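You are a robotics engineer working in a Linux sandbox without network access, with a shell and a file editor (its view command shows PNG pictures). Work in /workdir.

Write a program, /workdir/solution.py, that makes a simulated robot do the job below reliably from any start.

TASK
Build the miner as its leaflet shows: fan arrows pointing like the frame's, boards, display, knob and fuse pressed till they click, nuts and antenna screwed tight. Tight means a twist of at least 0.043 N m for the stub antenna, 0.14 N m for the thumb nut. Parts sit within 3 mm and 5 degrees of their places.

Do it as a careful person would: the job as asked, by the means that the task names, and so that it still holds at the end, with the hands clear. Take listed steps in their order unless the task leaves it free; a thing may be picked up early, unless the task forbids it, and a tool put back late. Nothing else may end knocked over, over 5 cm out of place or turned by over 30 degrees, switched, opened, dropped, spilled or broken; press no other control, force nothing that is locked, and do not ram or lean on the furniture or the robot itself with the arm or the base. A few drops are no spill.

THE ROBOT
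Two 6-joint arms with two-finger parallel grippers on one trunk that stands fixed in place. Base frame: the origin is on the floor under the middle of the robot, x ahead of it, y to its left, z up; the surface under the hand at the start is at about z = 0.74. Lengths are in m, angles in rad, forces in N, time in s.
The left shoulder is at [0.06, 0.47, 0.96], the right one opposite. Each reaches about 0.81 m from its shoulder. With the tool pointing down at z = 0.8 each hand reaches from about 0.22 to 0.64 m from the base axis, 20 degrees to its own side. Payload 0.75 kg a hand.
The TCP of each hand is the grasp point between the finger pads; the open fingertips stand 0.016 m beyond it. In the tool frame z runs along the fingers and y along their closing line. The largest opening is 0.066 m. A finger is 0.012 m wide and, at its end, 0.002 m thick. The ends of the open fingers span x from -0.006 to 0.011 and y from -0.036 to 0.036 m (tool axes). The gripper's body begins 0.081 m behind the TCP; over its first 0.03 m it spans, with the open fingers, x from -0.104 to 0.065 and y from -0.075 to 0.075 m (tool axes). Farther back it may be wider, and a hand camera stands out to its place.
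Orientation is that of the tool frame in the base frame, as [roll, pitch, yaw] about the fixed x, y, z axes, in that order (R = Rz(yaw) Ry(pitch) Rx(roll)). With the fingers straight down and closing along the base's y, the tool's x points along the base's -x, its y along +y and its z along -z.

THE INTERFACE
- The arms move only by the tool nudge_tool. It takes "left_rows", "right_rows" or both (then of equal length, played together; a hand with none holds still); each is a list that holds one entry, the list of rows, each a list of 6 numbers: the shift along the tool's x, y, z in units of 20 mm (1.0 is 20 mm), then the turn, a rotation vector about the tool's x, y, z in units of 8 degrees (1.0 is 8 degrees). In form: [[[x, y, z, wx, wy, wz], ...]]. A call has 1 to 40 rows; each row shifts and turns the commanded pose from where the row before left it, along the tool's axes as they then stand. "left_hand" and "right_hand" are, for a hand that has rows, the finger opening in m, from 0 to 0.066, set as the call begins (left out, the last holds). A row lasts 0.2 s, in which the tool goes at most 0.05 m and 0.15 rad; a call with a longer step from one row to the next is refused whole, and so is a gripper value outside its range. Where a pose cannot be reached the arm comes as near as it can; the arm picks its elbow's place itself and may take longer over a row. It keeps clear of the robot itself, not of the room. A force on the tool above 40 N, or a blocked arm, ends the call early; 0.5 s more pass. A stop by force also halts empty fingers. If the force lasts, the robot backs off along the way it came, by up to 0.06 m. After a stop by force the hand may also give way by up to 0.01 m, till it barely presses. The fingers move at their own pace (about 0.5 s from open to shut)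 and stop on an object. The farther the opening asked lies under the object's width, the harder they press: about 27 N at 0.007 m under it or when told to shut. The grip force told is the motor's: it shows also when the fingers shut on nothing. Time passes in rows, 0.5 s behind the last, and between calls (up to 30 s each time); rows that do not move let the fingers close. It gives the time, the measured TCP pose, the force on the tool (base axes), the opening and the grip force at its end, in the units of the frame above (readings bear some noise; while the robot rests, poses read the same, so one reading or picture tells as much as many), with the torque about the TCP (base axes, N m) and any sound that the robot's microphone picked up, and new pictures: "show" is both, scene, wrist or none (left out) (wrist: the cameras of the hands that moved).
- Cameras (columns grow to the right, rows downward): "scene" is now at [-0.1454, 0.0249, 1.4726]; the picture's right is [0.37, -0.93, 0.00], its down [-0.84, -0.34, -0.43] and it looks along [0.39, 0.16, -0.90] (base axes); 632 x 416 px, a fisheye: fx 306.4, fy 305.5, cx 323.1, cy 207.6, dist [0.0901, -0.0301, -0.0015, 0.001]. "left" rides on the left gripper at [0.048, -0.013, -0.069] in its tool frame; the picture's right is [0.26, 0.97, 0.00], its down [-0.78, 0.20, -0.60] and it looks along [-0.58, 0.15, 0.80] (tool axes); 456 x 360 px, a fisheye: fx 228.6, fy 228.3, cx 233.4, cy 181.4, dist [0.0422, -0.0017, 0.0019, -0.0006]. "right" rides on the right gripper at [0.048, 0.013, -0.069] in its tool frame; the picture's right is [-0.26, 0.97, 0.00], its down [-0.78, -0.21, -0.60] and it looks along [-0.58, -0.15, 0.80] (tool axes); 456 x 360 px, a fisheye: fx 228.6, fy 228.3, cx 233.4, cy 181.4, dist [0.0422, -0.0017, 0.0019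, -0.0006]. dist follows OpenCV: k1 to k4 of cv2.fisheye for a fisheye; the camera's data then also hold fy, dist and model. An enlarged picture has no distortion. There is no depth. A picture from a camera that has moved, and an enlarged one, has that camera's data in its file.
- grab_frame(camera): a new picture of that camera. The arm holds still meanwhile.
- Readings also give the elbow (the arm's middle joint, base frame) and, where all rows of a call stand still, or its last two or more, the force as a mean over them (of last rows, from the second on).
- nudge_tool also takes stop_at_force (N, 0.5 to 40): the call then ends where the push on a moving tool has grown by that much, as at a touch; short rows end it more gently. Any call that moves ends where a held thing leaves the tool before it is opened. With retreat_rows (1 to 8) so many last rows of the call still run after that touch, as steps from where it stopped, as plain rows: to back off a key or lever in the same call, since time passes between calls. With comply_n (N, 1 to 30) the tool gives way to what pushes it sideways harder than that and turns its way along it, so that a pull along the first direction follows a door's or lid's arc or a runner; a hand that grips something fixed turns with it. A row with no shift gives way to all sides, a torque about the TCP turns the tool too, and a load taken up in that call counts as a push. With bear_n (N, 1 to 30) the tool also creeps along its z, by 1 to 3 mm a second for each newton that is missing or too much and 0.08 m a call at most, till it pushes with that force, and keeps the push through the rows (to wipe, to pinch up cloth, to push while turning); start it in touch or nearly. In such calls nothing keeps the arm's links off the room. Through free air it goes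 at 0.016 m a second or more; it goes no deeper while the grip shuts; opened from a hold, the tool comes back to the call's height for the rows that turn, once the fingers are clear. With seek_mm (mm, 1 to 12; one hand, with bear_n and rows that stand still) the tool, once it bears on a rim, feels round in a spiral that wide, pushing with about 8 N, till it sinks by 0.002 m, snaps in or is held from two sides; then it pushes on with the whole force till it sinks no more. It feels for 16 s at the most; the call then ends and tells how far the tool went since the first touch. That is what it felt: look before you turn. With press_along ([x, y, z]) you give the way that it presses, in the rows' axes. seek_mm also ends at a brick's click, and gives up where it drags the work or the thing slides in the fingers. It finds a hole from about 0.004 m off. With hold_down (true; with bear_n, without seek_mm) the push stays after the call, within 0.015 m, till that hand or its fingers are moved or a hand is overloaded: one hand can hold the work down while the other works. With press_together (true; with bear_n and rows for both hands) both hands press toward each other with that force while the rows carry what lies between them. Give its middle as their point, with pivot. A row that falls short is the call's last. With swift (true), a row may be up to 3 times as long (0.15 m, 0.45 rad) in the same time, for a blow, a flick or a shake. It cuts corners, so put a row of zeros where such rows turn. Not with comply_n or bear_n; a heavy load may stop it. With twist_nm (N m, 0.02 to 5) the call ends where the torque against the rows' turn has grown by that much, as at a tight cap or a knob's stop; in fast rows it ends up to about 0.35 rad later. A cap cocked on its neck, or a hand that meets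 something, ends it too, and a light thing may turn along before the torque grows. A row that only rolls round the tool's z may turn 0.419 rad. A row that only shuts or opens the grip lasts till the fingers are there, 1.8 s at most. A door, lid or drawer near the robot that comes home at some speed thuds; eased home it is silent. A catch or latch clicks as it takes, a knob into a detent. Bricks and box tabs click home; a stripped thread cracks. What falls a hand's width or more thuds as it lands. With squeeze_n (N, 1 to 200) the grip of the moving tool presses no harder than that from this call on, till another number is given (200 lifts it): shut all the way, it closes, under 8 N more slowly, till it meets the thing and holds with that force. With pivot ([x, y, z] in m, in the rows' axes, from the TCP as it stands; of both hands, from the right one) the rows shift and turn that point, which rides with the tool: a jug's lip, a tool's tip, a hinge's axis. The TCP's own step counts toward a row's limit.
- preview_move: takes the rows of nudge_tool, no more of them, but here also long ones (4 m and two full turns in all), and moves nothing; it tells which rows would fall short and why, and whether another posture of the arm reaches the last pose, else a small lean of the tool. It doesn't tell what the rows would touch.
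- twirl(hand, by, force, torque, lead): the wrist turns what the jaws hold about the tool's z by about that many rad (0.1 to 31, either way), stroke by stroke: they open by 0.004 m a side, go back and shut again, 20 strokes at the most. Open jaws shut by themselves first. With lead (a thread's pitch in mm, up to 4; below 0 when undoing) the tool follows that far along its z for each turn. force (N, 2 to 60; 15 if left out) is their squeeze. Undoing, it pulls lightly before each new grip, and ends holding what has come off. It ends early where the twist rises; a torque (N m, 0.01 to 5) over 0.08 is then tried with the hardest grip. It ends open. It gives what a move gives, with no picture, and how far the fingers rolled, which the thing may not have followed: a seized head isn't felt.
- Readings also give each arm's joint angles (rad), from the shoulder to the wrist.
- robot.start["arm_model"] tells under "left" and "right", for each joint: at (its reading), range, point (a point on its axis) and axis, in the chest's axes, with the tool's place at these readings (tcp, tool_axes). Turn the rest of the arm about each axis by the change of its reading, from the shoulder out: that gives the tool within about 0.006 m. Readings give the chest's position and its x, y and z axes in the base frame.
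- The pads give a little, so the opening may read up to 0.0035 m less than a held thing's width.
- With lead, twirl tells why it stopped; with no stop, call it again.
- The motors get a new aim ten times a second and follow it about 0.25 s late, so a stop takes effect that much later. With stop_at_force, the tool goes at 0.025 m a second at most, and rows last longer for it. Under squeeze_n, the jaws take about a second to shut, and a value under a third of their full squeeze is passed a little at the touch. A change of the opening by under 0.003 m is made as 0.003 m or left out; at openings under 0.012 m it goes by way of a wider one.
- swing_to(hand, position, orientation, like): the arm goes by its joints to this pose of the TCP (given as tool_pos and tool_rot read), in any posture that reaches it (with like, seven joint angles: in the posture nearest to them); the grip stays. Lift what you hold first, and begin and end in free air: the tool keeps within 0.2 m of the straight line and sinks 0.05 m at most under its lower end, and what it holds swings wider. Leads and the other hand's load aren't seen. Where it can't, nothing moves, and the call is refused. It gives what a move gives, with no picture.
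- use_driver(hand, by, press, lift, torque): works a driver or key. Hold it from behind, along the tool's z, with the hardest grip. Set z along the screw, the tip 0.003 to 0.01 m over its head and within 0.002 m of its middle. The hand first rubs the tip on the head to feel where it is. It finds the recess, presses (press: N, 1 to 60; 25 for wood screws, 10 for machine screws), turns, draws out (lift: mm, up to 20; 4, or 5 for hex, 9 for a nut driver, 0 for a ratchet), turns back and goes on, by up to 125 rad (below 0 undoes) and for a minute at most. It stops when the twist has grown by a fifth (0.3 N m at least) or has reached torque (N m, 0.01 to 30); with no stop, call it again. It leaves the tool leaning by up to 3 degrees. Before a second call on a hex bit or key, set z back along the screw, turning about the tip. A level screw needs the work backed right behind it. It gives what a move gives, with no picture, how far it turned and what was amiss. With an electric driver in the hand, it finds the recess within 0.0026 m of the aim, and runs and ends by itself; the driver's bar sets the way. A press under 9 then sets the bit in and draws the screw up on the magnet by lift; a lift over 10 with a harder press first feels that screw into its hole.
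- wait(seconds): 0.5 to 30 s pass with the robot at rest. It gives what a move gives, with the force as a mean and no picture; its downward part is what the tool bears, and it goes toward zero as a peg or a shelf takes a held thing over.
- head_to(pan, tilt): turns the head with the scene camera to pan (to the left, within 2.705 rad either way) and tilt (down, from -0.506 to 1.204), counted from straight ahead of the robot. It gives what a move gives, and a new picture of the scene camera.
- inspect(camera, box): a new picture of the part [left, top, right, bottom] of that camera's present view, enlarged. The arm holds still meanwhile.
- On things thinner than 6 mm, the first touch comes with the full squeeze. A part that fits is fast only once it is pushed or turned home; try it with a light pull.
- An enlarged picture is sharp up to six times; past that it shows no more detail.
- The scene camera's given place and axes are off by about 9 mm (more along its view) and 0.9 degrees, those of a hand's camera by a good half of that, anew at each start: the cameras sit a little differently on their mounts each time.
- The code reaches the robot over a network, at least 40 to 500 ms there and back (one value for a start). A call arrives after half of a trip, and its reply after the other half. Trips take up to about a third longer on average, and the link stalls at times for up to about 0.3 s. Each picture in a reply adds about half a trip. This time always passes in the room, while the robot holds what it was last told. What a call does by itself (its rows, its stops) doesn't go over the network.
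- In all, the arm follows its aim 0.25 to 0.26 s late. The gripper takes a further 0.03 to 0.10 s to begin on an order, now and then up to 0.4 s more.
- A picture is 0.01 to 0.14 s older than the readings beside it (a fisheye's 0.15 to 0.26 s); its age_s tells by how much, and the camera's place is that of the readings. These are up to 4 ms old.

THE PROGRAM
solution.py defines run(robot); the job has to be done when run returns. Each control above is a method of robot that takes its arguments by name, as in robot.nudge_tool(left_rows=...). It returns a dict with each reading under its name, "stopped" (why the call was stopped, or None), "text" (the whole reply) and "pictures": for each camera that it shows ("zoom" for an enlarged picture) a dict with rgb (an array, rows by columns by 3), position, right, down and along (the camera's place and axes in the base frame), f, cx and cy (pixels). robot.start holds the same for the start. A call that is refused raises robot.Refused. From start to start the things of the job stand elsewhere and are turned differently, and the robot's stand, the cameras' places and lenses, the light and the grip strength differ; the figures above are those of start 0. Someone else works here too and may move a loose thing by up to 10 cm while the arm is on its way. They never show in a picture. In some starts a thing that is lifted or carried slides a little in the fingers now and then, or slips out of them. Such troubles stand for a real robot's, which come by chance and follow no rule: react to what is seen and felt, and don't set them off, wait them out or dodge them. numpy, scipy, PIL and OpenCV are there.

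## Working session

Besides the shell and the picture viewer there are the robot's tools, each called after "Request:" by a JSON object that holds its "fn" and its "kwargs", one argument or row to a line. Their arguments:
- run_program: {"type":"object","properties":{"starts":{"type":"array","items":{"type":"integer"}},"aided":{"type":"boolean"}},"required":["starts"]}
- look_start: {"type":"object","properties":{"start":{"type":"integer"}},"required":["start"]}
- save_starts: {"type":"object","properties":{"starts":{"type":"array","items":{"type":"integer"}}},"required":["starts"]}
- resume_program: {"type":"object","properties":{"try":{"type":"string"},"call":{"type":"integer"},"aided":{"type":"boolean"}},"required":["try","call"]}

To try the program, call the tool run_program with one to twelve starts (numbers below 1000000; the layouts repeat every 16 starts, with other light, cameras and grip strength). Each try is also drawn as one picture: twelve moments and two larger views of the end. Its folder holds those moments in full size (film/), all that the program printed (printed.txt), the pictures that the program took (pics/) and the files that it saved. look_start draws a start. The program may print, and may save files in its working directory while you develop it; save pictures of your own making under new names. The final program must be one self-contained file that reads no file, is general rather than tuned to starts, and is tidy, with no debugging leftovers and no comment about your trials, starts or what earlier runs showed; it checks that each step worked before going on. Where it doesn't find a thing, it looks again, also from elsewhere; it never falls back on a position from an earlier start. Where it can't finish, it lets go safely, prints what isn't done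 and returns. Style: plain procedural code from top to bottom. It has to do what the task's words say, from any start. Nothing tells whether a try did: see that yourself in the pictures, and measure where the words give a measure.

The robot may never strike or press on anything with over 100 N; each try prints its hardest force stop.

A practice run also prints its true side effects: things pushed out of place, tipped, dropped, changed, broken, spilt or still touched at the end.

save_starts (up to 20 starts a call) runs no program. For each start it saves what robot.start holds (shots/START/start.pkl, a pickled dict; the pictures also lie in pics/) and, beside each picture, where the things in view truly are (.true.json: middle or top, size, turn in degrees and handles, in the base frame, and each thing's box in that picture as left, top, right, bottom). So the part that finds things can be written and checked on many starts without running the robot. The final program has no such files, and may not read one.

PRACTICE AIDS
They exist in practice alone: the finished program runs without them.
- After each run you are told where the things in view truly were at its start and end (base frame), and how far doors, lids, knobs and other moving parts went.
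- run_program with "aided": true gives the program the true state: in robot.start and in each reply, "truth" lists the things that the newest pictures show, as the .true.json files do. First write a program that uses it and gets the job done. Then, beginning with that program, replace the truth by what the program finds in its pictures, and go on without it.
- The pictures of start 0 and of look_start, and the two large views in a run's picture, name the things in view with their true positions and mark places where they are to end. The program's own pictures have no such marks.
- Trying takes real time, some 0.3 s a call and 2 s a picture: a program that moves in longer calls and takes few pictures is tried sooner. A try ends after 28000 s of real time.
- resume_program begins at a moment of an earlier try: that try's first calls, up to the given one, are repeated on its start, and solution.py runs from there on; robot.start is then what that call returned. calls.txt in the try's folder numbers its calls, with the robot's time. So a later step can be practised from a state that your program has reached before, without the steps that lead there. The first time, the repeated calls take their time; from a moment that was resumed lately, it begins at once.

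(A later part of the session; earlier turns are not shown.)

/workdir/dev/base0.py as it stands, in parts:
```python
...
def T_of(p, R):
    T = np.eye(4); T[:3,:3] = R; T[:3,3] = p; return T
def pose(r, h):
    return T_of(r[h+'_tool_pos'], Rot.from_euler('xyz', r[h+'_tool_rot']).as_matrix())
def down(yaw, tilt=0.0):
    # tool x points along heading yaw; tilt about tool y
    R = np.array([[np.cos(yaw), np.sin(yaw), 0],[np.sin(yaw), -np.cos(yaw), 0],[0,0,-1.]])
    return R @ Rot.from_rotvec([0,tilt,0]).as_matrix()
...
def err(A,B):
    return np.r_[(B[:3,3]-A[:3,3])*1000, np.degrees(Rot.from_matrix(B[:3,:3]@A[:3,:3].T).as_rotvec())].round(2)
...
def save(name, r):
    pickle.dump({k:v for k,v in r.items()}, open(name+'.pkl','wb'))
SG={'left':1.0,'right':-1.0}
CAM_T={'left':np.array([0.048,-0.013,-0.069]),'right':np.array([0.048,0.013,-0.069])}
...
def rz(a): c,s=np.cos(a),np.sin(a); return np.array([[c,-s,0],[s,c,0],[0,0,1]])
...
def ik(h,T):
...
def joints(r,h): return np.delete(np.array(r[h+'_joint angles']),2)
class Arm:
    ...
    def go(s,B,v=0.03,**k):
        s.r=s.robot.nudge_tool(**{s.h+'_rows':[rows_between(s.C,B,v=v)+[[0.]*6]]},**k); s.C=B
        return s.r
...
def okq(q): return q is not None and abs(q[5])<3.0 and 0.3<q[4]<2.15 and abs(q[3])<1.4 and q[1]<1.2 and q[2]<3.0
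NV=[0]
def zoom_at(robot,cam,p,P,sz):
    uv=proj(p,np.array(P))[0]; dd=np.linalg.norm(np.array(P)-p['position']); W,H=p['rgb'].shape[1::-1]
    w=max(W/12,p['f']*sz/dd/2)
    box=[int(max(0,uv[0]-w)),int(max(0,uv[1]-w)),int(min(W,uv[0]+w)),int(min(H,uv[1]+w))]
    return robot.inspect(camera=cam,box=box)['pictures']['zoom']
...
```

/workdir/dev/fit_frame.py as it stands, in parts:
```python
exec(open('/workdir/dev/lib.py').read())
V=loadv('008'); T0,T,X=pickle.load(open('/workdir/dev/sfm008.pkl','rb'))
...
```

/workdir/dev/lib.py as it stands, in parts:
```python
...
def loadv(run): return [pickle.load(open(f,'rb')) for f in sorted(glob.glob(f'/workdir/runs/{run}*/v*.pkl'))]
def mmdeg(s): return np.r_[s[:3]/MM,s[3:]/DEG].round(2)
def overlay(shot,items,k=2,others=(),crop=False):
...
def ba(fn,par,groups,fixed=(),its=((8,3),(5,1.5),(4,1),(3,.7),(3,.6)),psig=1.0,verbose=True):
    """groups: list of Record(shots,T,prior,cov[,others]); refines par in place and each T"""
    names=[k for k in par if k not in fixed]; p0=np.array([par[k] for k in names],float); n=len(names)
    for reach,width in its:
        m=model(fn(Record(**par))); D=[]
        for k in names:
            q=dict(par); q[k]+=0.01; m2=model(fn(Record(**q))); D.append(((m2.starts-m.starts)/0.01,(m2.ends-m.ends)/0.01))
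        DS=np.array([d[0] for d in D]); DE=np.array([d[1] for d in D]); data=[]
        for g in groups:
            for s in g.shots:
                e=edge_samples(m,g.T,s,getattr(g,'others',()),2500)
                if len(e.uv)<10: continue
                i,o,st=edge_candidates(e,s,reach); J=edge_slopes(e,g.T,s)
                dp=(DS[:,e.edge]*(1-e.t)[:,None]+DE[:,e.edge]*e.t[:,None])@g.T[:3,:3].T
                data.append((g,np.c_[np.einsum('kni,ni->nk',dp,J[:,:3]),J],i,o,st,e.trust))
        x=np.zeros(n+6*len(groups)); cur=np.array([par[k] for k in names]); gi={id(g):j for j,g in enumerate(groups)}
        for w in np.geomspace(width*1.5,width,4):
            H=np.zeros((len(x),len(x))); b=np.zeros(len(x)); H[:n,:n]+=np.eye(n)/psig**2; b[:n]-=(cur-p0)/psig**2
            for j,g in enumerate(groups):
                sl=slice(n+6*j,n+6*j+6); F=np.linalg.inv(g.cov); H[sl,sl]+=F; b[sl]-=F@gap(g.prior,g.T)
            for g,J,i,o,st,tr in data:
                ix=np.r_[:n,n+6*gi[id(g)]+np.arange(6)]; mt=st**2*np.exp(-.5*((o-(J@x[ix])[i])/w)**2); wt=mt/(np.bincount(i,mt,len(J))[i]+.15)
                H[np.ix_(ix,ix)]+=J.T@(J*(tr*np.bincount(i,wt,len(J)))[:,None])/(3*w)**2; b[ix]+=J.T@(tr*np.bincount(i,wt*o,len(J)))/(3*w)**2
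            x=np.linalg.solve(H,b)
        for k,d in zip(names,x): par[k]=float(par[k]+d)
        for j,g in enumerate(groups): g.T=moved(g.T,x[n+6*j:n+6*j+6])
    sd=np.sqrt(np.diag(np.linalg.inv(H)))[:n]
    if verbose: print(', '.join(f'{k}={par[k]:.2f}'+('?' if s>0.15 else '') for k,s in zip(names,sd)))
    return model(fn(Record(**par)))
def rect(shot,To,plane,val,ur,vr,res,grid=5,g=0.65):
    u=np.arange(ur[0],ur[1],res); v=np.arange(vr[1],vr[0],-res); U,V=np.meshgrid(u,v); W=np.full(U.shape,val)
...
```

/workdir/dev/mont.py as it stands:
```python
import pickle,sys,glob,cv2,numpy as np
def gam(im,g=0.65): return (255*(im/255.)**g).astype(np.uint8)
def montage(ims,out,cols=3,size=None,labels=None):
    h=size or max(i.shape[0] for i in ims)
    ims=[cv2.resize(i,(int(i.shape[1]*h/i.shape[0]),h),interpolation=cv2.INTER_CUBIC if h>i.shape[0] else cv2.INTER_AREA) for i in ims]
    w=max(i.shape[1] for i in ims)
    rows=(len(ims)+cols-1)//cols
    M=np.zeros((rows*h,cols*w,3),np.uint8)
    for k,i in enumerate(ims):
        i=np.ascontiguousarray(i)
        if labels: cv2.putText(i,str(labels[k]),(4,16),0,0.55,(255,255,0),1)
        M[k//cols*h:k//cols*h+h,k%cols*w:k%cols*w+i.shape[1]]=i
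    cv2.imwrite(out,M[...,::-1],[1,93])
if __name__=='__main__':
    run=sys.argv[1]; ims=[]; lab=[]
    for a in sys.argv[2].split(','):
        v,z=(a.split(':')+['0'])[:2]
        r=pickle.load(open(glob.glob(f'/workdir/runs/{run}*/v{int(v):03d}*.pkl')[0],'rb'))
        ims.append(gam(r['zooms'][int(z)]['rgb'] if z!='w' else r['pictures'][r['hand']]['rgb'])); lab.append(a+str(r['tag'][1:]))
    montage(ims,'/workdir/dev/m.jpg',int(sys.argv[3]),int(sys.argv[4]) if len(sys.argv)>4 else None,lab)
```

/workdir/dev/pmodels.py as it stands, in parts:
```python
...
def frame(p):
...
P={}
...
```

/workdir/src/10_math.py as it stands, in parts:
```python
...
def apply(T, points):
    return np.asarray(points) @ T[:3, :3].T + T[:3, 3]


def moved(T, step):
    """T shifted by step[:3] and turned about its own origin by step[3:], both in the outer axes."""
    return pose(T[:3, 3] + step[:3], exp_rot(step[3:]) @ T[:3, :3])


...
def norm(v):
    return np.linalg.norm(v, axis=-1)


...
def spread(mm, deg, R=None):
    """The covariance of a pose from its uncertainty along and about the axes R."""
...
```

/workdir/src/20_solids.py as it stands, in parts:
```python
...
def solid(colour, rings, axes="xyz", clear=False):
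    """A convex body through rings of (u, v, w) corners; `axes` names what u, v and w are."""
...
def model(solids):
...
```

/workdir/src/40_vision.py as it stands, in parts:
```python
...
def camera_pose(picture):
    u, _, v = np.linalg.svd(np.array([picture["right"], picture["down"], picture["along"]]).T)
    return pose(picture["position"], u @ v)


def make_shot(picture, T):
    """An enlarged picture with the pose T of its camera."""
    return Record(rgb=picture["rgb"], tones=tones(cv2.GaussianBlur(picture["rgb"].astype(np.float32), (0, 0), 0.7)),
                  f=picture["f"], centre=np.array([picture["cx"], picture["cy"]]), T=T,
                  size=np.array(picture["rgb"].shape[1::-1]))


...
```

View /workdir/dev/m.jpg

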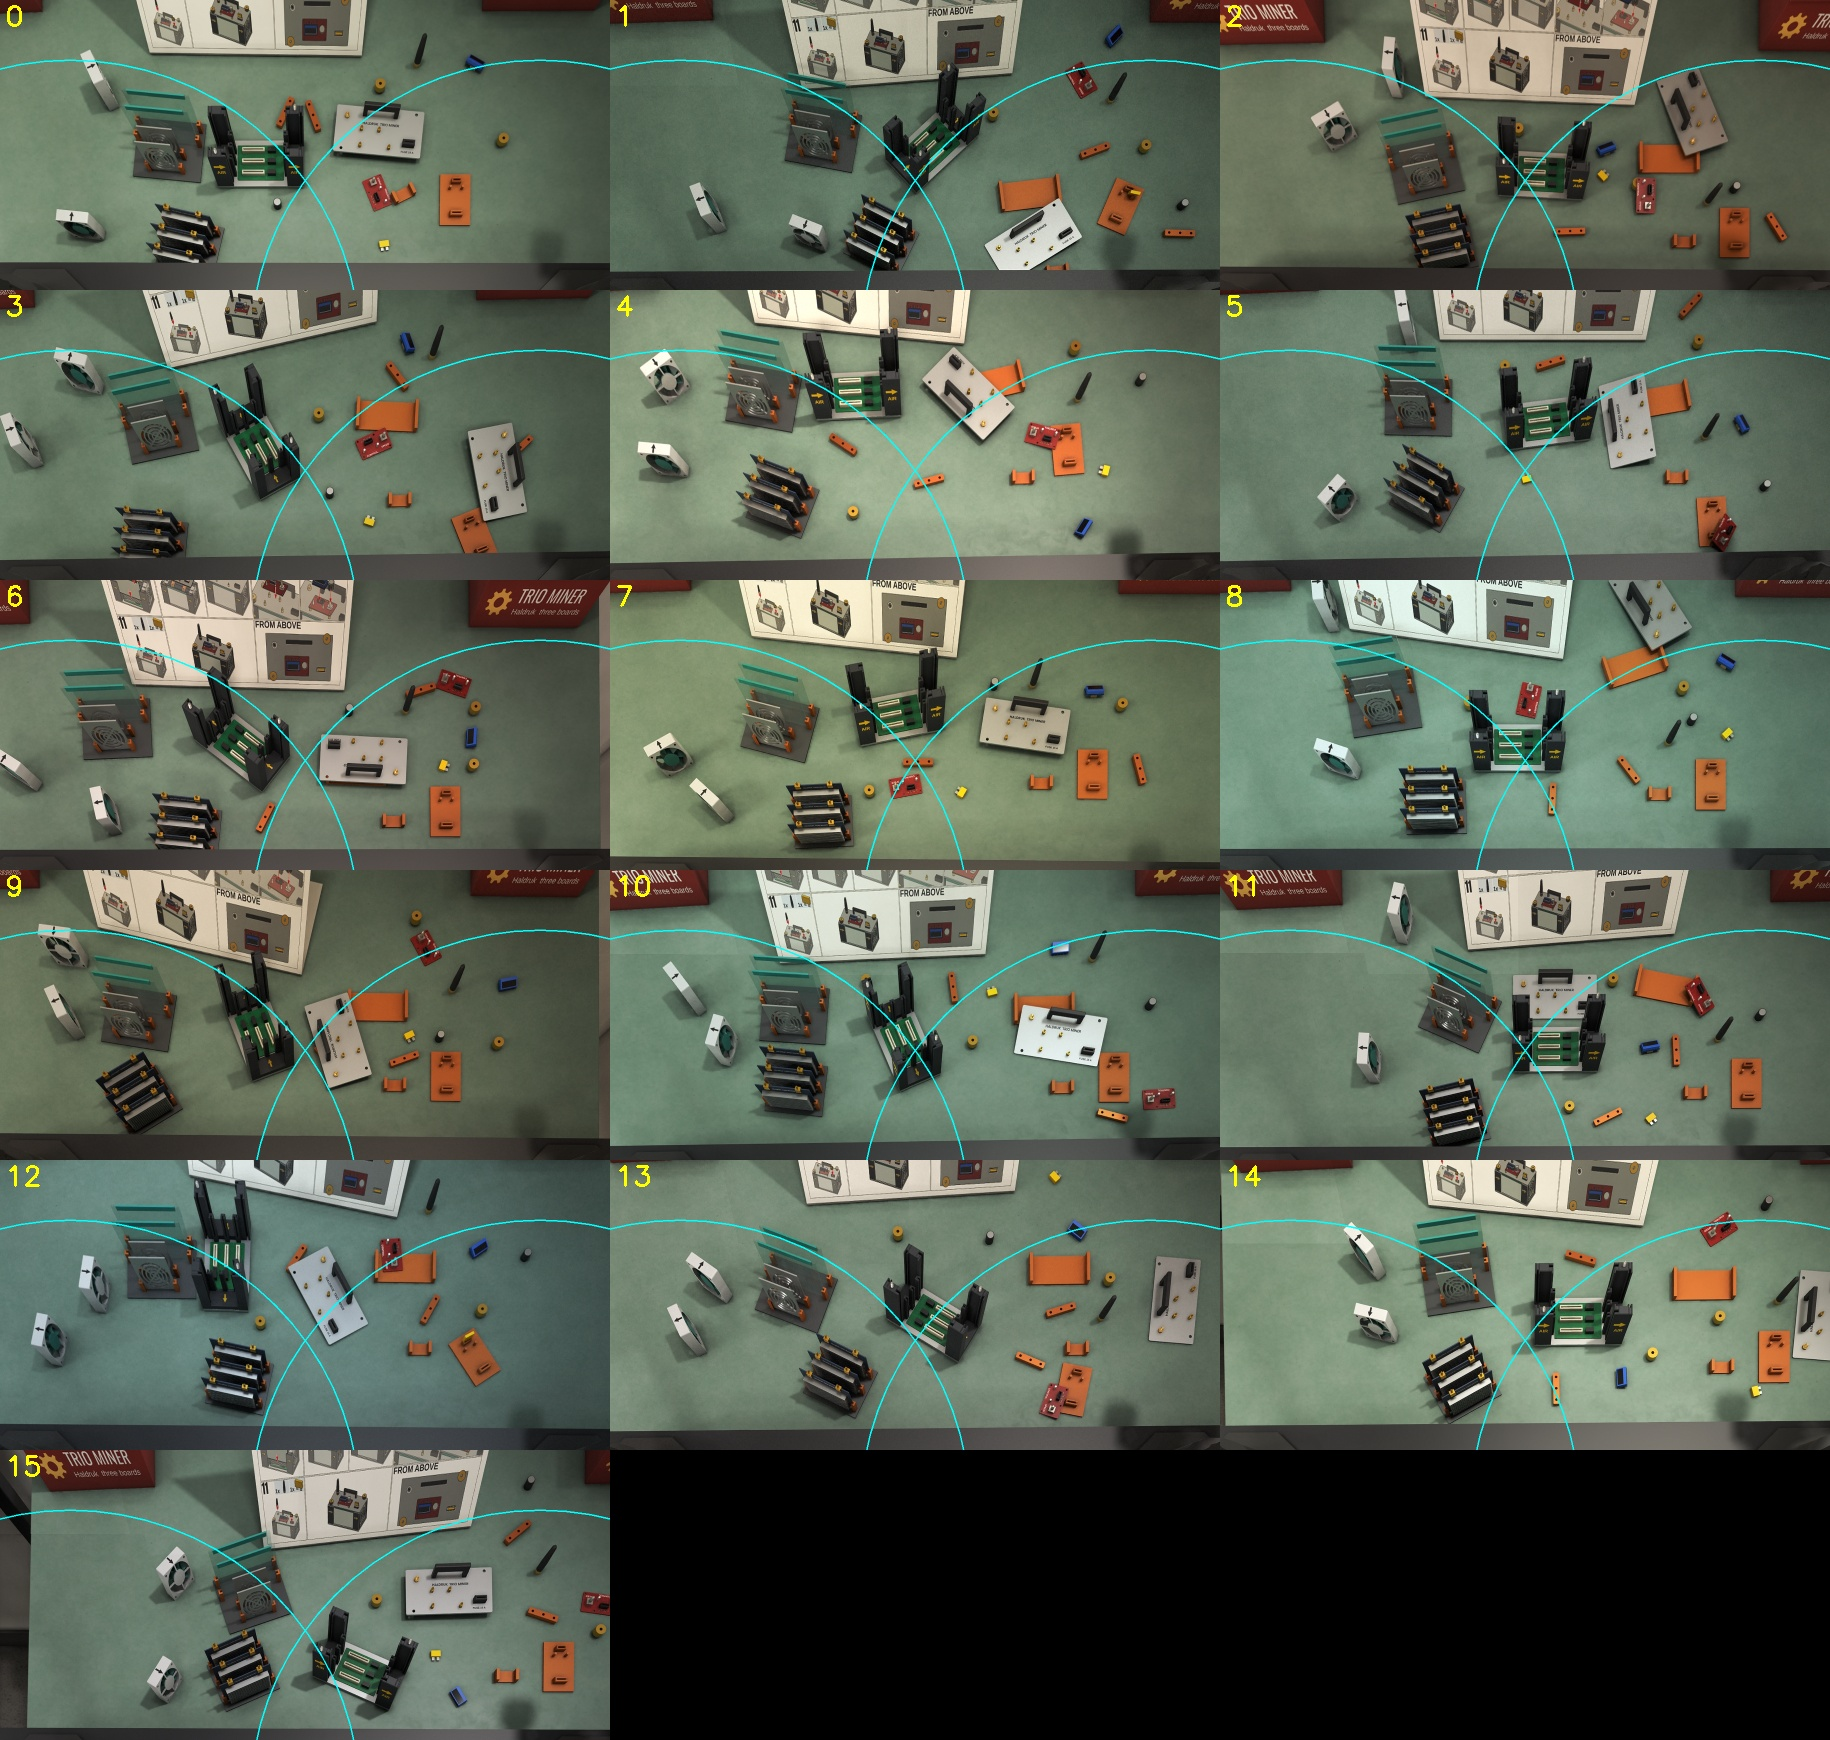

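```bash
cd /workdir && cat > dev/fing1.py <<'EOF'
from lib import *
import base0 as B
V=loadv('010'); ims=[]
for k,pl,val in ((2,'y',15),(4,'x',0)):
    v=V[k]; z=v['zooms'][0]; s=make_shot(z,camera_pose(z)); T=B.pose(v,'left'); print(apply(inv(T),s.T[:3,3]),v['left_opening'])
    ims.append(rect(s,T,pl,val,(-60,60),(-100,30),0.15,grid=10))
cv2.imwrite('m.jpg',np.hstack(ims)[...,::-1])
EOF
cd dev && python3 fing1.py
```

```text
[-0.0059 -0.4245 -0.0066] 0.0299
[-0.426   0.007  -0.0093] 0.0299
```

View /workdir/dev/m.jpg

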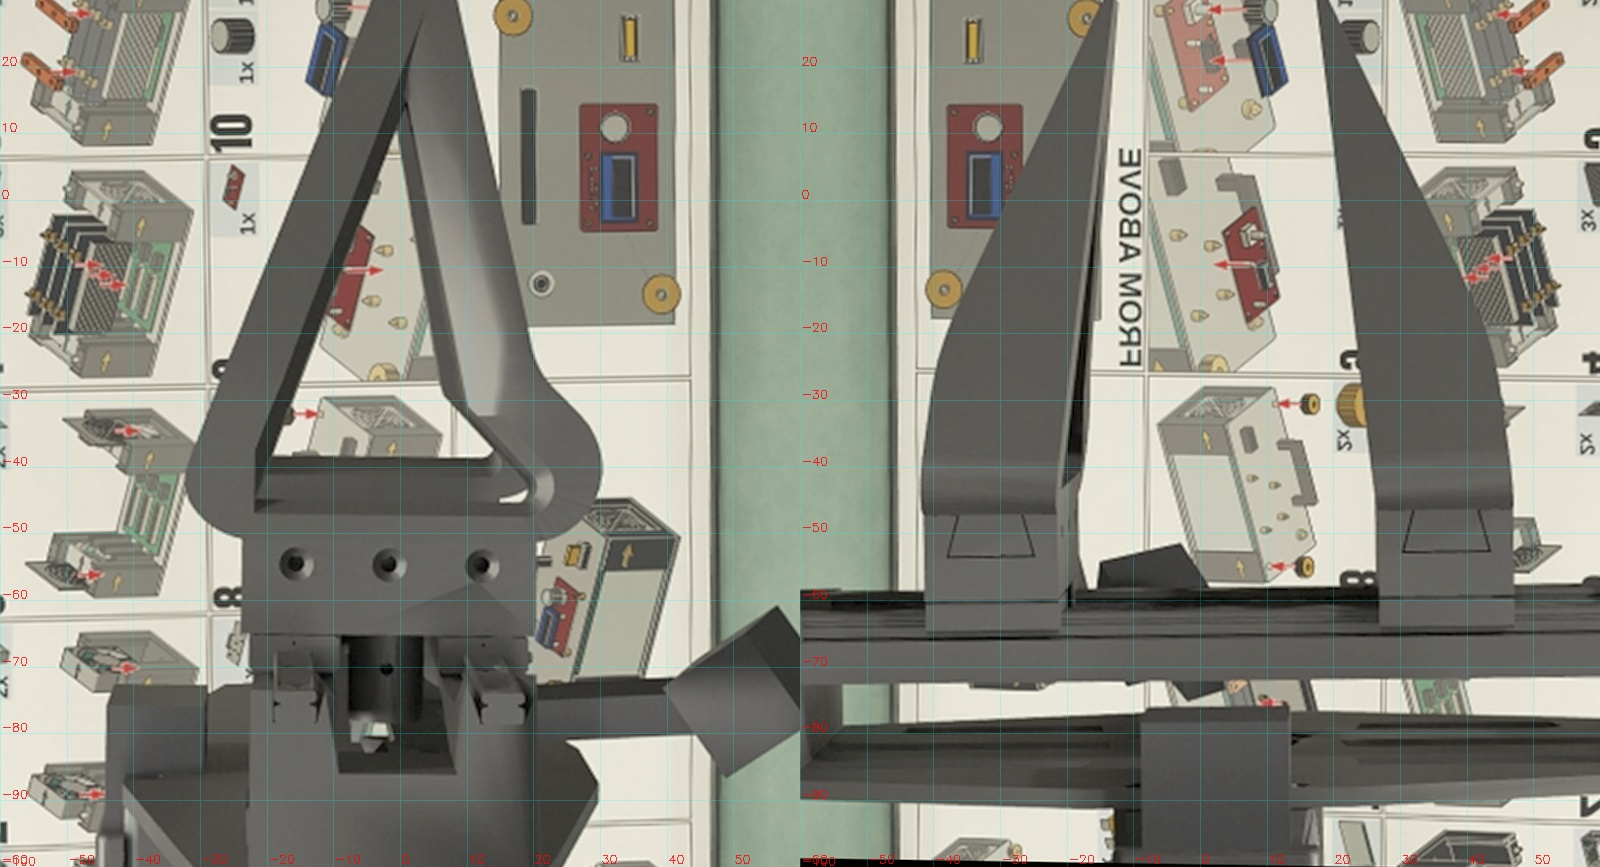

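```bash
cd /workdir && python3 - <<'EOF'
s=open('dev/lib.py').read()
s=s.replace("""        m=model(fn(Record(**par))); D=[]
        for k in names:
            q=dict(par); q[k]+=0.01; m2=model(fn(Record(**q))); D.append(((m2.starts-m.starts)/0.01,(m2.ends-m.ends)/0.01))
        DS=np.array([d[0] for d in D]); DE=np.array([d[1] for d in D]); data=[]
        for g in groups:
            for s in g.shots:
""","""        data=[]; cache={}
        def built(ex):
            if ex not in cache:
                m=model(fn(Record(**par),*ex)); D=[]
                for k in names:
                    q=dict(par); q[k]+=0.01; m2=model(fn(Record(**q),*ex)); D.append(((m2.starts-m.starts)/0.01,(m2.ends-m.ends)/0.01))
                cache[ex]=m,np.array([d[0] for d in D]),np.array([d[1] for d in D])
            return cache[ex]
        for g in groups:
            for s in g.shots:
                m,DS,DE=built(getattr(s,'extra',()))
""").replace("    return model(fn(Record(**par)))\n","    return m\n")
open('dev/lib.py','w').write(s)
EOF
cat >> dev/pmodels.py <<'EOF'
def fingers(p,op):
    S=[]
    for s in (1,-1):
        def ring(z,x0,x1,out=None):
            yi=op/2+p.i0+(16-z)*p.i1/50; yo=op/2+(p.o0+(16-z)*p.o1/50 if out is None else out)
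            return [(x0,s*yi,z),(x1,s*yi,z),(x1,s*yo,z),(x0,s*yo,z)]
        b=lambda z:p.b0-(16-z)*p.b1/50
        f=lambda z:p.f0+(16-z)*p.f1/50
        ap=p.ap
        S.append(solid(FINGER,[ring(16,b(16),f(16)),ring(p.za,b(p.za),f(p.za))]))
        S.append(solid(FINGER,[ring(p.za,b(p.za),ap),ring(-36,b(-36),b(-36)+p.wb),ring(-58,b(-58),b(-58)+p.wb,p.o2)]))
        S.append(solid(FINGER,[ring(p.za,ap,f(p.za)),ring(p.zk,f(p.zk)-p.wf,f(p.zk))]))
        S.append(solid(FINGER,[ring(p.zk,f(p.zk)-p.wf,f(p.zk)),ring(p.zl,p.xl-12,p.xl,p.o2),ring(-64,p.xl-6,p.xl,p.o2)]))
        S.append(box(FINGER,p.x0,p.x1,s*(op/2+p.i2),s*(op/2+p.o2),-81,p.zb))
        S.append(box(FINGER,p.x2,p.xl-2,s*(op/2+p.i2),s*(op/2+p.o2),p.zc,p.zb))
    return S
P['fingers']=dict(i0=0,i1=6,o0=2,o1=20,o2=26,b0=-2.5,b1=19,f0=8,f1=10,za=-2,ap=1.5,wb=7.5,wf=8,zk=-42,zl=-54,xl=28,x0=-20,x1=20,i2=9,zb=-59,x2=-27,zc=-67)
EOF
cat > dev/fing2.py <<'EOF'
from lib import *
import base0 as B
V=loadv('010'); par=dict(P['fingers']); G=[]
def sh(z,T,op):
    s=make_shot(z,T); s.extra=(op,); return s
for k in range(9):
    v=V[k]; op=v['left_opening']*1000; T=B.pose(v,'left'); z=v['zooms'][0]; s=sh(z,camera_pose(z),op); m=model(fingers(Record(**par),op))
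    f=fit(m,T@at(0,0,18),spread(8,3),[s],14); print(k,mmdeg(gap(T,f.T)),f.score)
    G.append(Record(shots=[s],T=f.T,prior=f.T,cov=spread(5,2)))
for h,ks in (('left',range(9,13)),('right',range(14,18))):
    S=[sh(V[k]['zooms'][0],inv(B.pose(V[k],h))@camera_pose(V[k]['zooms'][0]),V[k][h+'_opening']*1000) for k in ks]
    f=fit(model(fingers(Record(**par),*S[1].extra)),np.eye(4),spread(5,.5),S[1:2],10); print(h,mmdeg(gap(np.eye(4),f.T)),f.score)
    G.append(Record(shots=S,T=f.T,prior=f.T,cov=spread(5,.5)))
ba(fingers,par,G,its=((12,5),(8,3),(8,3),(5,1.5),(4,1),(3,.7)),psig=2)
for g in G[-2:]: print(mmdeg(gap(np.eye(4),g.T)))
pickle.dump(par,open('par_fingers.pkl','wb'))
montage([overlay(s,[(model(fingers(Record(**par),*s.extra)),g.T)],1.3) for g,s in [(G[k],G[k].shots[0]) for k in (1,2,4)]+[(G[9],G[9].shots[1]),(G[9],G[9].shots[3]),(G[10],G[10].shots[2])]],'m.jpg',3,560)
EOF
cd dev && python3 fing2.py
```

```text
0 [  4.22 -17.53  -1.21  -0.02  -3.66  -1.18] 0.4401120026552361
1 [  8.41 -16.32  -4.62   0.37  -0.47  -0.25] 0.3088702071225608
2 [ 10.89 -16.33  -9.3   -1.38   2.7   -0.69] 0.5203145326986115
3 [ 10.05 -16.17  -6.71  -0.89  -2.97  -0.79] 0.30913657045522425
4 [  6.96 -15.72  -2.58   2.06  -2.66   2.6 ] 0.4330580761629959
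5 [  4.62 -11.17  -0.87   1.39  -5.33   0.54] 0.3642578783460565
6 [ 13.57 -15.71  -8.25  -0.86  -1.85  -0.39] 0.2643745300940274
7 [ 11.8  -16.39  -8.38  -1.81   2.89  -1.04] 0.5148961836552794
8 [ 18.7  -13.85 -12.68   2.74  -6.2    1.17] 0.3699744649214144
left [ 9.41 -1.49 -0.7   0.66  0.09  0.98] 0.5814056847442592
right [-2.07  1.42  6.37  0.33 -0.13 -0.13] 0.48351512398227536
i0=-0.09, i1=5.25, o0=0.65, o1=21.91, o2=26.80, b0=-2.73?, b1=18.88, f0=7.13?, f1=9.94, za=-3.43, ap=0.86?, wb=8.01, wf=10.53, zk=-39.63, zl=-50.78?, xl=27.22?, x0=-21.28?, x1=18.49?, i2=8.05, zb=-58.64, x2=-21.62?, zc=-66.69
[10.75 -1.9  -2.61  0.4  -0.37  0.75]
[-0.74  1.59  5.81  0.16  0.1   0.04]
```

View /workdir/dev/m.jpg

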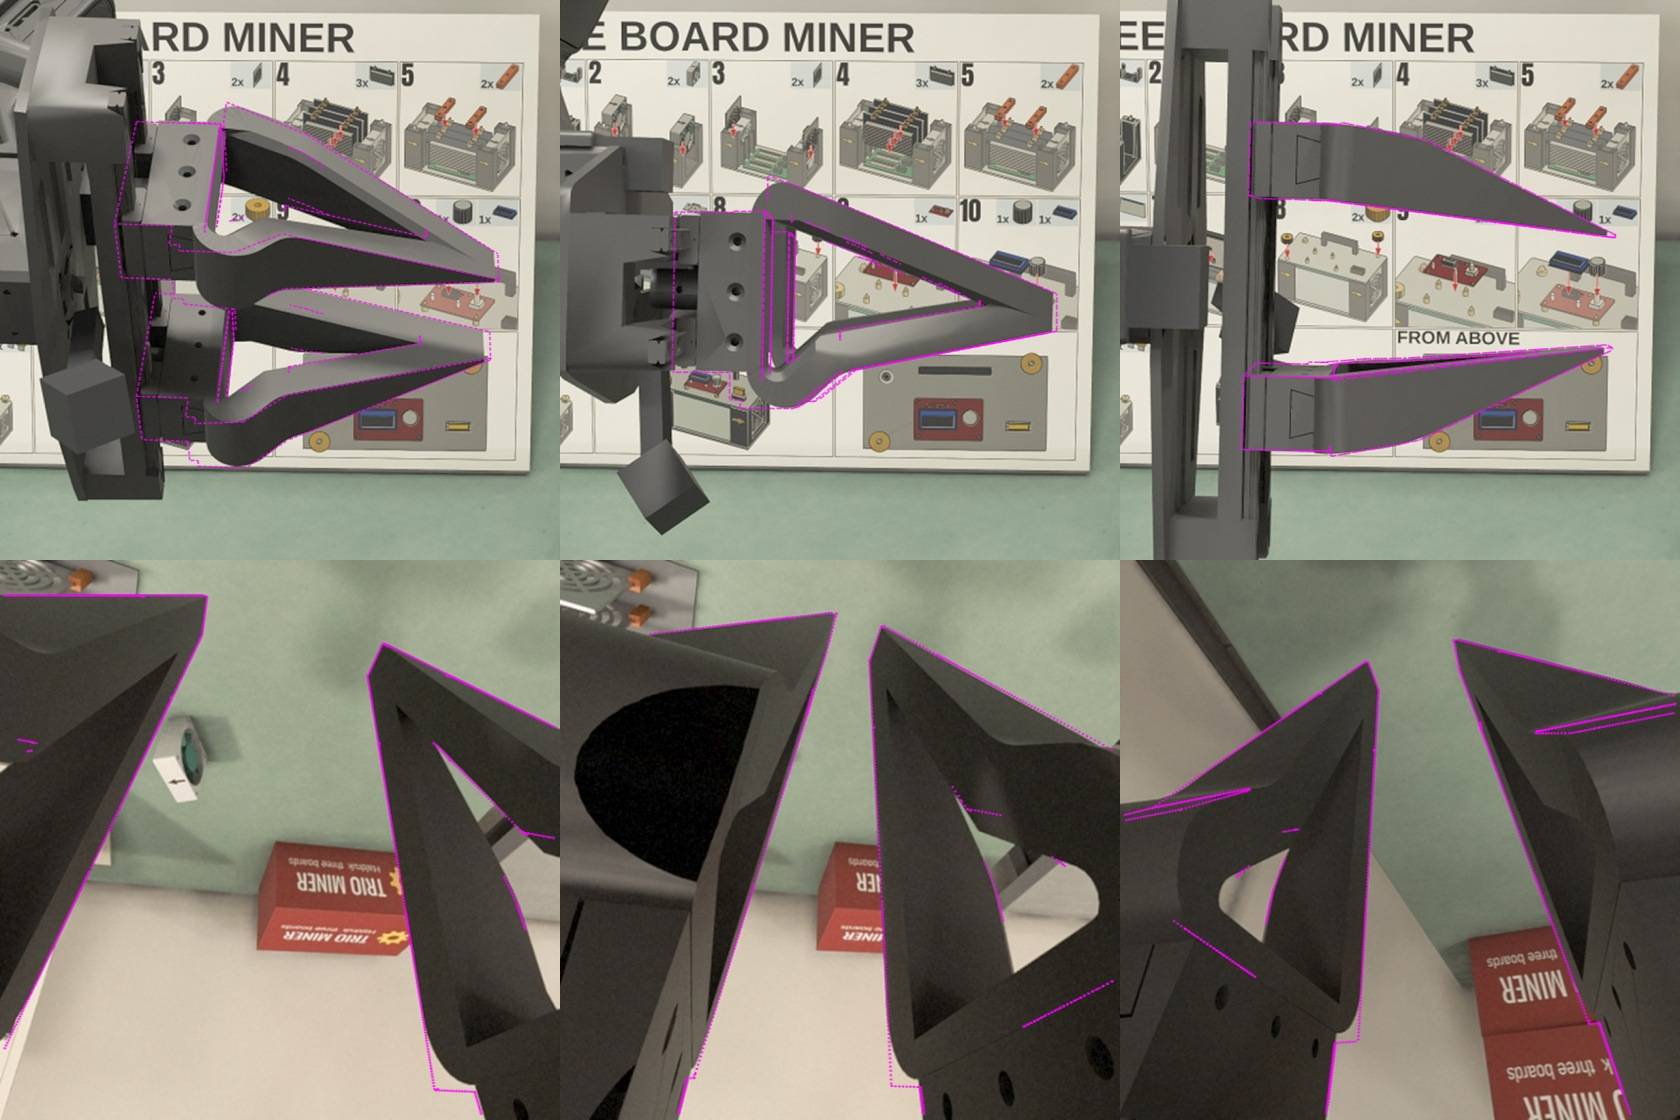

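```bash
cd /workdir && cat > dev/calset.py <<'EOF'
def swing(A,T,**k):
    q=ik(A.h,T)
    A.r=A.robot.swing_to(hand=A.h,position=[float(x) for x in T[:3,3]],orientation=[float(x) for x in Rot.from_matrix(T[:3,:3]).as_euler('xyz')],like=[float(x) for x in np.insert(q,2,0)]); A.C=T
    return A.r
def snapshot(robot,A,P,name,size=0.2):
    r=A.go(A.C,show='wrist'); p=r['pictures'][A.h]
    r['zooms']=[zoom_at(robot,A.h,p,P,size)]; r['tag']=(name,); r['cmd']=A.C.copy(); r['hand']=A.h
    save(f'v{NV[0]:03d}_{name}',r); NV[0]+=1; return r
def calset(robot,A,P,n,rng):
    h=A.h; c=[]
    while len(c)<n:
        R=down(rng.uniform(-np.pi,np.pi),0); R=Rot.from_rotvec(np.r_[rng.normal(0,0.25,2),0]).as_matrix()@R
        T=T_of([rng.uniform(0.25,0.62),SG[h]*rng.uniform(-0.1,0.5),rng.uniform(0.89,1.08)],R); q=ik(h,T)
        if not okq(q) or q[2]<0.35: continue
        v=R.T@(P-T[:3,3])-CAM_T[h]; d=np.linalg.norm(v); v/=d
        if d>0.42 or v@np.array([-0.35,0.1*SG[h],0.93])<0.93: continue
        c.append((q[5],T))
    for k,(_,T) in enumerate(sorted(c,key=lambda a:a[0])):
        t=A.r['clock']; swing(A,T); print(h,k,round(A.r['clock']-t,1),err(T,pose(A.r,h)),file=LOG)
        snapshot(robot,A,P,'big')
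        if k%6==3:
            for d in ([4,0,0],[4,0,0],[-4,0,0],[-4,0,0],[0,4,0],[0,4,0],[0,-4,0],[0,-4,0],[0,0,5],[0,0,5],[0,0,-5],[0,0,-5]):
                T=A.C.copy(); T[:3,3]+=np.array(d)*0.0015; A.go(T); snapshot(robot,A,P,'small')
EOF
cat dev/base0.py dev/calset.py - > solution.py <<'EOF'
def run(robot):
    global LOG
    LOG=open('log.txt','w'); rng=np.random.default_rng(1)
    L,R=Arm(robot,'left'),Arm(robot,'right'); P=np.array([0.415,0.1,0.78])
    swing(L,T_of([0.27,0.56,1.10],down(np.pi)))
    calset(robot,R,P,20,rng)
    swing(R,T_of([0.27,-0.56,1.10],down(np.pi)))
    calset(robot,L,P,30,rng)
    T=T_of([0.40,0.215,0.93],down(np.pi)); swing(L,T); L.go(T,left_hand=0.0)
    T=T_of([0.375,0.21,0.82],down(np.pi)); L.go(T)
    r=L.go(T_of([0.375,0.13,0.82],down(np.pi)),v=0.005,stop_at_force=12,show='scene'); print(r['text'])
    LOG.close()
EOF
```

```text
(no output)
```

Request:
{"fn": "run_program", "kwargs": {
  "starts": [0]
}}

```text
start 0: the program ran to its end; ended at 475 s after 444 calls; force stops 0; side effects: mn frame is still touched; picture: runs/011_start0/film.png
truly, at the start (base frame, m): miner frame middle [0.415, 0.1, 0.786], turned -90.0 degrees; case fan middle [0.554, 0.406, 0.77], turned -65.0 degrees; case fan middle [0.279, 0.442, 0.77], turned -6.0 degrees; fan guard middle [0.402, 0.287, 0.78], turned -96.0 degrees; fan guard middle [0.43, 0.285, 0.78], turned -96.0 degrees; copper bus bar middle [0.508, -0.003, 0.744], turned 111.0 degrees; copper bus bar middle [0.516, 0.052, 0.744], turned -116.0 degrees; side panel middle [0.457, 0.282, 0.784], turned -96.0 degrees; side panel middle [0.485, 0.279, 0.784], turned -96.0 degrees; top deck middle [0.47, -0.131, 0.766], turned -95.0 degrees; hash board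 middle [0.213, 0.251, 0.78], turned -103.0 degrees; hash board middle [0.248, 0.243, 0.78], turned -103.0 degrees; hash board middle [0.283, 0.235, 0.78], turned -103.0 degrees; thumb nut middle [0.458, -0.375, 0.746], turned -81.0 degrees; thumb nut middle [0.565, -0.134, 0.746], turned 134.0 degrees; control board middle [0.36, -0.132, 0.748], turned 22.0 degrees
truly, at the end (base frame, m): miner frame middle [0.429, 0.04, 0.786], turned -81.0 degrees; case fan middle [0.554, 0.406, 0.77], turned -65.0 degrees; case fan middle [0.279, 0.442, 0.77], turned -6.0 degrees; fan guard middle [0.402, 0.287, 0.78], turned -96.0 degrees; fan guard middle [0.43, 0.285, 0.78], turned -96.0 degrees; copper bus bar middle [0.512, -0.004, 0.744], turned 116.0 degrees; copper bus bar middle [0.516, 0.052, 0.744], turned -116.0 degrees; side panel middle [0.457, 0.282, 0.784], turned -96.0 degrees; side panel middle [0.485, 0.279, 0.784], turned -96.0 degrees; top deck middle [0.471, -0.133, 0.766], turned -95.0 degrees; hash board middle [0.213, 0.251, 0.78], turned -103.0 degrees; hash board middle [0.248, 0.243, 0.78], turned -103.0 degrees; hash board middle [0.283, 0.235, 0.78], turned -103.0 degrees; thumb nut middle [0.458, -0.375, 0.746], turned -81.0 degrees; thumb nut middle [0.565, -0.134, 0.746], turned 134.0 degrees; control board middle [0.36, -0.132, 0.748], turned 22.0 degrees
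clock: 474.8
left_tool_pos: [0.3736, 0.1403, 0.814]
left_tool_rot: [3.119, -0.014, -3.136]
left_contact_force: [-3.0, 4.6, 3.3]
left_torque: [-0.09, -0.06, 0.0]
left_opening: 0.0
left_finger_force: 20.9
left_joint angles: [0.813, 0.567, 0.0, 1.595, -0.007, 1.005, 0.822]
left_elbow: [0.2049, 0.316, 1.1808]
right_tool_pos: [0.2693, -0.5602, 1.0961]
right_tool_rot: [3.136, -0.011, 3.138]
right_contact_force: [0.3, 0.2, -0.4]
right_torque: [0.05, 0.01, 0.02]
right_opening: 0.0661
right_finger_force: 0.0
right_joint angles: [-0.407, -0.417, 0.0, 1.864, 0.0, 1.709, -0.405]
right_elbow: [-0.0019, -0.443, 1.2581]
left joints allow a turn about the tool's z of: [3.84, -2.094]
chest position: [-0.0001, -0.0002, 0.9602]
chest axes: [[1.0, 0.0, 0.0001], [0.0, 1.0, -0.0001], [-0.0001, 0.0001, 1.0]]
head pan, tilt: [0.384, 1.131]
```

```bash
cd /workdir
head -30 runs/011_start0/log.txt; cat > dev/cal1.py <<'EOF'
from lib import *
import base0 as B
run=sys.argv[1]; F=pose(eval(sys.argv[2]),rz(float(sys.argv[3])*DEG))
V=loadv(run); m=model(frame(Record(**pickle.load(open('par_frame2.pkl','rb'))))); fp=Record(**pickle.load(open('par_fingers.pkl','rb'))); fm=model(fingers(fp,66))
off={'left':at(10.7,-1.9,-2.6),'right':at(-.7,1.6,5.8)}
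out=[]; last=None
for k,v in enumerate(V):
    h=v['hand']; z=v['zooms'][0]; s=make_shot(z,camera_pose(z)); veil=[(fm,B.pose(v,h)@off[h])]
    if v['tag'][0]=='small': f=fit(m,last,spread(3,1),[s],3,veils=veil)
    else:
        f=max((fit(m,moved(F,np.r_[0,0,0,0,0,a*DEG]),spread(15,4),[s],25,veils=veil) for a in (-3,0,3)),key=lambda f:f.score)
    f=fit(m,f.T,spread(3,1),[s],2,veils=veil); last=f.T
    out.append(Record(h=h,q=B.joints(v,h),tool=B.pose(v,h),cam=s.T,F=f.T,info=f.info,score=f.score,tag=v['tag'][0],cmd=v['cmd']))
    if v['tag'][0]=='big': print(k,h,mmdeg(gap(F,f.T)),round(f.score,2),f.count)
pickle.dump(out,open(f'cal{run}.pkl','wb'))
EOF
cd dev && time python3 cal1.py 011 "(0.415,0.1,0.74)" -90
```

```text
right 0 5.7 [ -3.41  -0.71 -18.51  -1.74   1.34  -0.06]
right 1 2.8 [ -0.16  -4.09 -12.13  -1.7    0.78   0.24]
right 2 2.8 [ -3.27  -1.5  -17.06  -1.64   1.1    0.99]
right 3 2.3 [ -0.78  -3.92 -11.36  -1.15   1.22  -0.12]
right 4 2.1 [ -7.36  -1.05 -14.85  -1.54   1.16   0.06]
right 5 1.9 [  2.58   1.87 -20.23  -1.85   0.68   0.19]
right 6 2.0 [ -0.39  -0.07 -10.57  -1.2    0.59   0.31]
right 7 2.1 [ -0.31  -2.53 -16.02  -1.43   1.34   0.19]
right 8 2.1 [  0.07   0.64 -25.57  -2.61   1.65   0.57]
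right 9 1.8 [ 0.36 -1.23 -9.34 -1.18  0.37  0.31]
right 10 2.3 [ -0.07  -0.39 -16.12  -1.98   0.93   0.18]
right 11 1.8 [  0.04  -4.7  -10.97  -1.48   0.49  -0.03]
right 12 2.0 [ -0.38   1.18 -14.09  -1.83   0.88   0.4 ]
right 13 2.7 [  0.44  -1.93 -12.61  -1.41   0.82   0.18]
right 14 2.1 [  2.57  -1.92 -23.25  -2.63   0.75  -0.02]
right 15 1.8 [  2.    -4.38 -20.4   -2.1    0.95   0.34]
right 16 2.0 [ -1.89  -2.51 -12.32  -1.69   0.91   0.32]
right 17 2.0 [  1.51   1.86 -17.79  -2.15   0.5    0.18]
right 18 2.3 [ -2.57  -2.76 -11.94  -1.49   0.57   0.43]
right 19 2.0 [ -1.19  -3.78 -22.46  -2.2    1.05   0.36]
left 0 182.6 [-1.49  2.44 -9.7   0.57  1.59  0.48]
left 1 2.5 [ 1.21  0.37 -8.75  1.22  1.22 -0.37]
left 2 2.0 [-2.98  5.37 -9.09  0.99  1.26 -0.27]
left 3 1.8 [  1.22  -0.19 -11.52   0.61   1.1   -0.25]
left 4 2.2 [ -2.93   3.09 -11.7    1.44   1.36  -0.3 ]
left 5 2.1 [  1.33   0.73 -16.22   1.28   1.56  -0.08]
left 6 1.9 [ -2.57   3.55 -11.28   1.04   1.26  -0.31]
left 7 2.2 [  1.1    0.43 -11.11   0.91   1.5   -0.04]
left 8 2.0 [-3.09  3.97 -7.71  0.81  0.87 -0.33]
left 9 2.2 [-3.43  2.39 -9.24  1.08  0.58 -0.46]Traceback (most recent call last):
  File "/workdir/dev/cal1.py", line 4, in <module>
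    V=loadv(run); m=model(frame(Record(**pickle.load(open('par_frame2.pkl','rb'))))); fp=Record(**pickle.load(open('par_fingers.pkl','rb'))); fm=model(fingers(fp,66))
                                ~~~~~~^^^^^^^^^^^^^^^^^^^^^^^^^^^^^^^^^^^^^^^^^^^^
TypeError: types.SimpleNamespace() argument after ** must be a mapping, not tuple

real	0m0.432s
user	0m0.463s
sys	0m0.140s
```

```bash
cd /workdir/dev && python3 - <<'EOF'
import pickle
a=pickle.load(open('par_frame2.pkl','rb')); print(type(a[0]),len(a)); pickle.dump(a[0],open('par_frame.pkl','wb'))
EOF
sed -i 's/par_frame2/par_frame/' cal1.py; time python3 cal1.py 011 "(0.415,0.1,0.74)" -90
```

```text
<class 'dict'> 2
0 right [-2.5   7.67 -1.95  0.96 -2.26  2.45] 0.72 600
1 right [-4.86  5.93 -6.75  0.32 -0.31  3.52] 0.76 600
2 right [-3.87  9.69 -0.08  0.6  -2.61  2.06] 0.71 417
3 right [-11.65   3.92  -6.53   0.39  -1.12   3.22] 0.68 600
16 right [-1.04  4.35 -6.4  -0.5  -1.51  2.91] 0.7 600
17 right [-6.07  8.14 -5.41  0.01 -1.17  3.15] 0.73 600
18 right [-6.32 19.4  -0.08  1.36 -1.2   3.02] 0.71 600
19 right [-10.03  10.89  -4.91   0.54  -0.58   3.18] 0.71 600
20 right [-3.   10.82 -3.48  0.54 -1.    3.21] 0.72 600
21 right [-4.32 16.39 -0.56  1.72 -1.16  2.79] 0.78 600
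34 right [-6.83 18.71 -2.51  0.79 -0.4   3.07] 0.73 582
35 right [-3.16 17.6  -3.13  0.63 -0.48  3.17] 0.75 600
36 right [-1.68 17.95  1.76  0.82 -1.23  2.86] 0.73 600
37 right [ 0.65 13.81 -3.31 -0.03 -0.47  3.32] 0.77 600
38 right [ 1.48 15.48 -1.75  0.11 -0.77  3.05] 0.75 600
39 right [-3.47 10.79 -3.68  0.3  -0.44  3.1 ] 0.72 600
52 right [-2.15 11.66 -4.62 -0.26 -0.06  3.24] 0.75 600
53 right [ 2.07 12.25  0.29 -0.38 -1.06  3.01] 0.73 600
54 right [-3.38  8.04 -5.21  0.96 -0.26  3.36] 0.76 600
55 right [ 0.01 11.23 -3.22  1.99 -1.47  2.6 ] 0.74 600
56 left [-10.46  -2.07  11.59  -1.92   2.54  -1.64] 0.69 600
57 left [-8.6   9.33  0.3  -0.73  2.88 -0.36] 0.72 600
58 left [-5.42 10.19  4.12 -1.05  3.2  -0.34] 0.67 600
59 left [-9.31  9.83  1.45 -0.72  3.29 -0.45] 0.67 600
72 left [-6.63 15.53  2.38  0.35  3.44 -0.79] 0.72 600
73 left [-11.62   9.31   7.52  -1.34   2.94  -0.93] 0.7 600
74 left [-10.42   4.4   14.56  -2.66   1.89  -1.3 ] 0.69 420
75 left [-13.06  13.25  -0.17  -0.64   2.74  -0.44] 0.74 600
76 left [-16.07  10.69   2.34  -1.25   3.27  -0.35] 0.73 600
77 left [-14.43   2.49   5.09  -2.45   2.58  -0.99] 0.68 600
90 left [-11.11   8.94   9.48  -2.11   3.22  -0.9 ] 0.72 600
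91 left [-19.55  13.79  -4.21  -0.39   3.02  -0.85] 0.74 600
92 left [-24.07  -7.25   3.12  -2.05   2.32  -1.04] 0.75 600
93 left [-15.18  14.33  -4.95  -0.09   2.78   0.11] 0.74 600
94 left [-14.88   9.87  -5.3   -0.52   2.34   0.34] 0.74 527
95 left [-23.73   0.79  -3.87  -1.09   2.74  -0.52] 0.74 580
108 left [-25.26   4.95  -5.09  -0.47   3.43  -1.43] 0.74 600
109 left [-20.68 -11.1   12.04  -2.45   2.07  -1.88] 0.69 600
110 left [-9.73  0.01  1.02 -0.89  1.52  0.37] 0.7 600
111 left [-17.83   5.4   -3.32  -0.29   3.32  -1.06] 0.72 600
112 left [-17.19   7.56  -4.76  -0.08   3.09  -0.25] 0.73 600
113 left [-18.79 -11.3    7.59  -2.06   2.45  -0.99] 0.74 600
126 left [-13.71   1.59  -2.91  -0.27   3.41  -0.67] 0.71 600
127 left [-12.74   2.07  -4.14  -0.03   2.57   0.03] 0.76 600
128 left [ -3.01 -14.17  13.81  -2.37   1.35  -0.45] 0.71 600
129 left [-7.55 -0.66 -3.54  0.27  3.19 -1.34] 0.72 600
130 left [-3.31 -2.8   5.95 -0.92  1.84  0.03] 0.72 600
131 left [-4.16 -7.09 12.42 -1.87  1.86 -1.31] 0.73 600
144 left [-2.17 -7.22 11.41 -1.75  1.85 -0.53] 0.68 600
145 left [ 5.92 -3.63 13.18 -2.28  1.34 -0.09] 0.73 600
real	0m15.675s
user	0m15.627s
sys	0m0.232s
```

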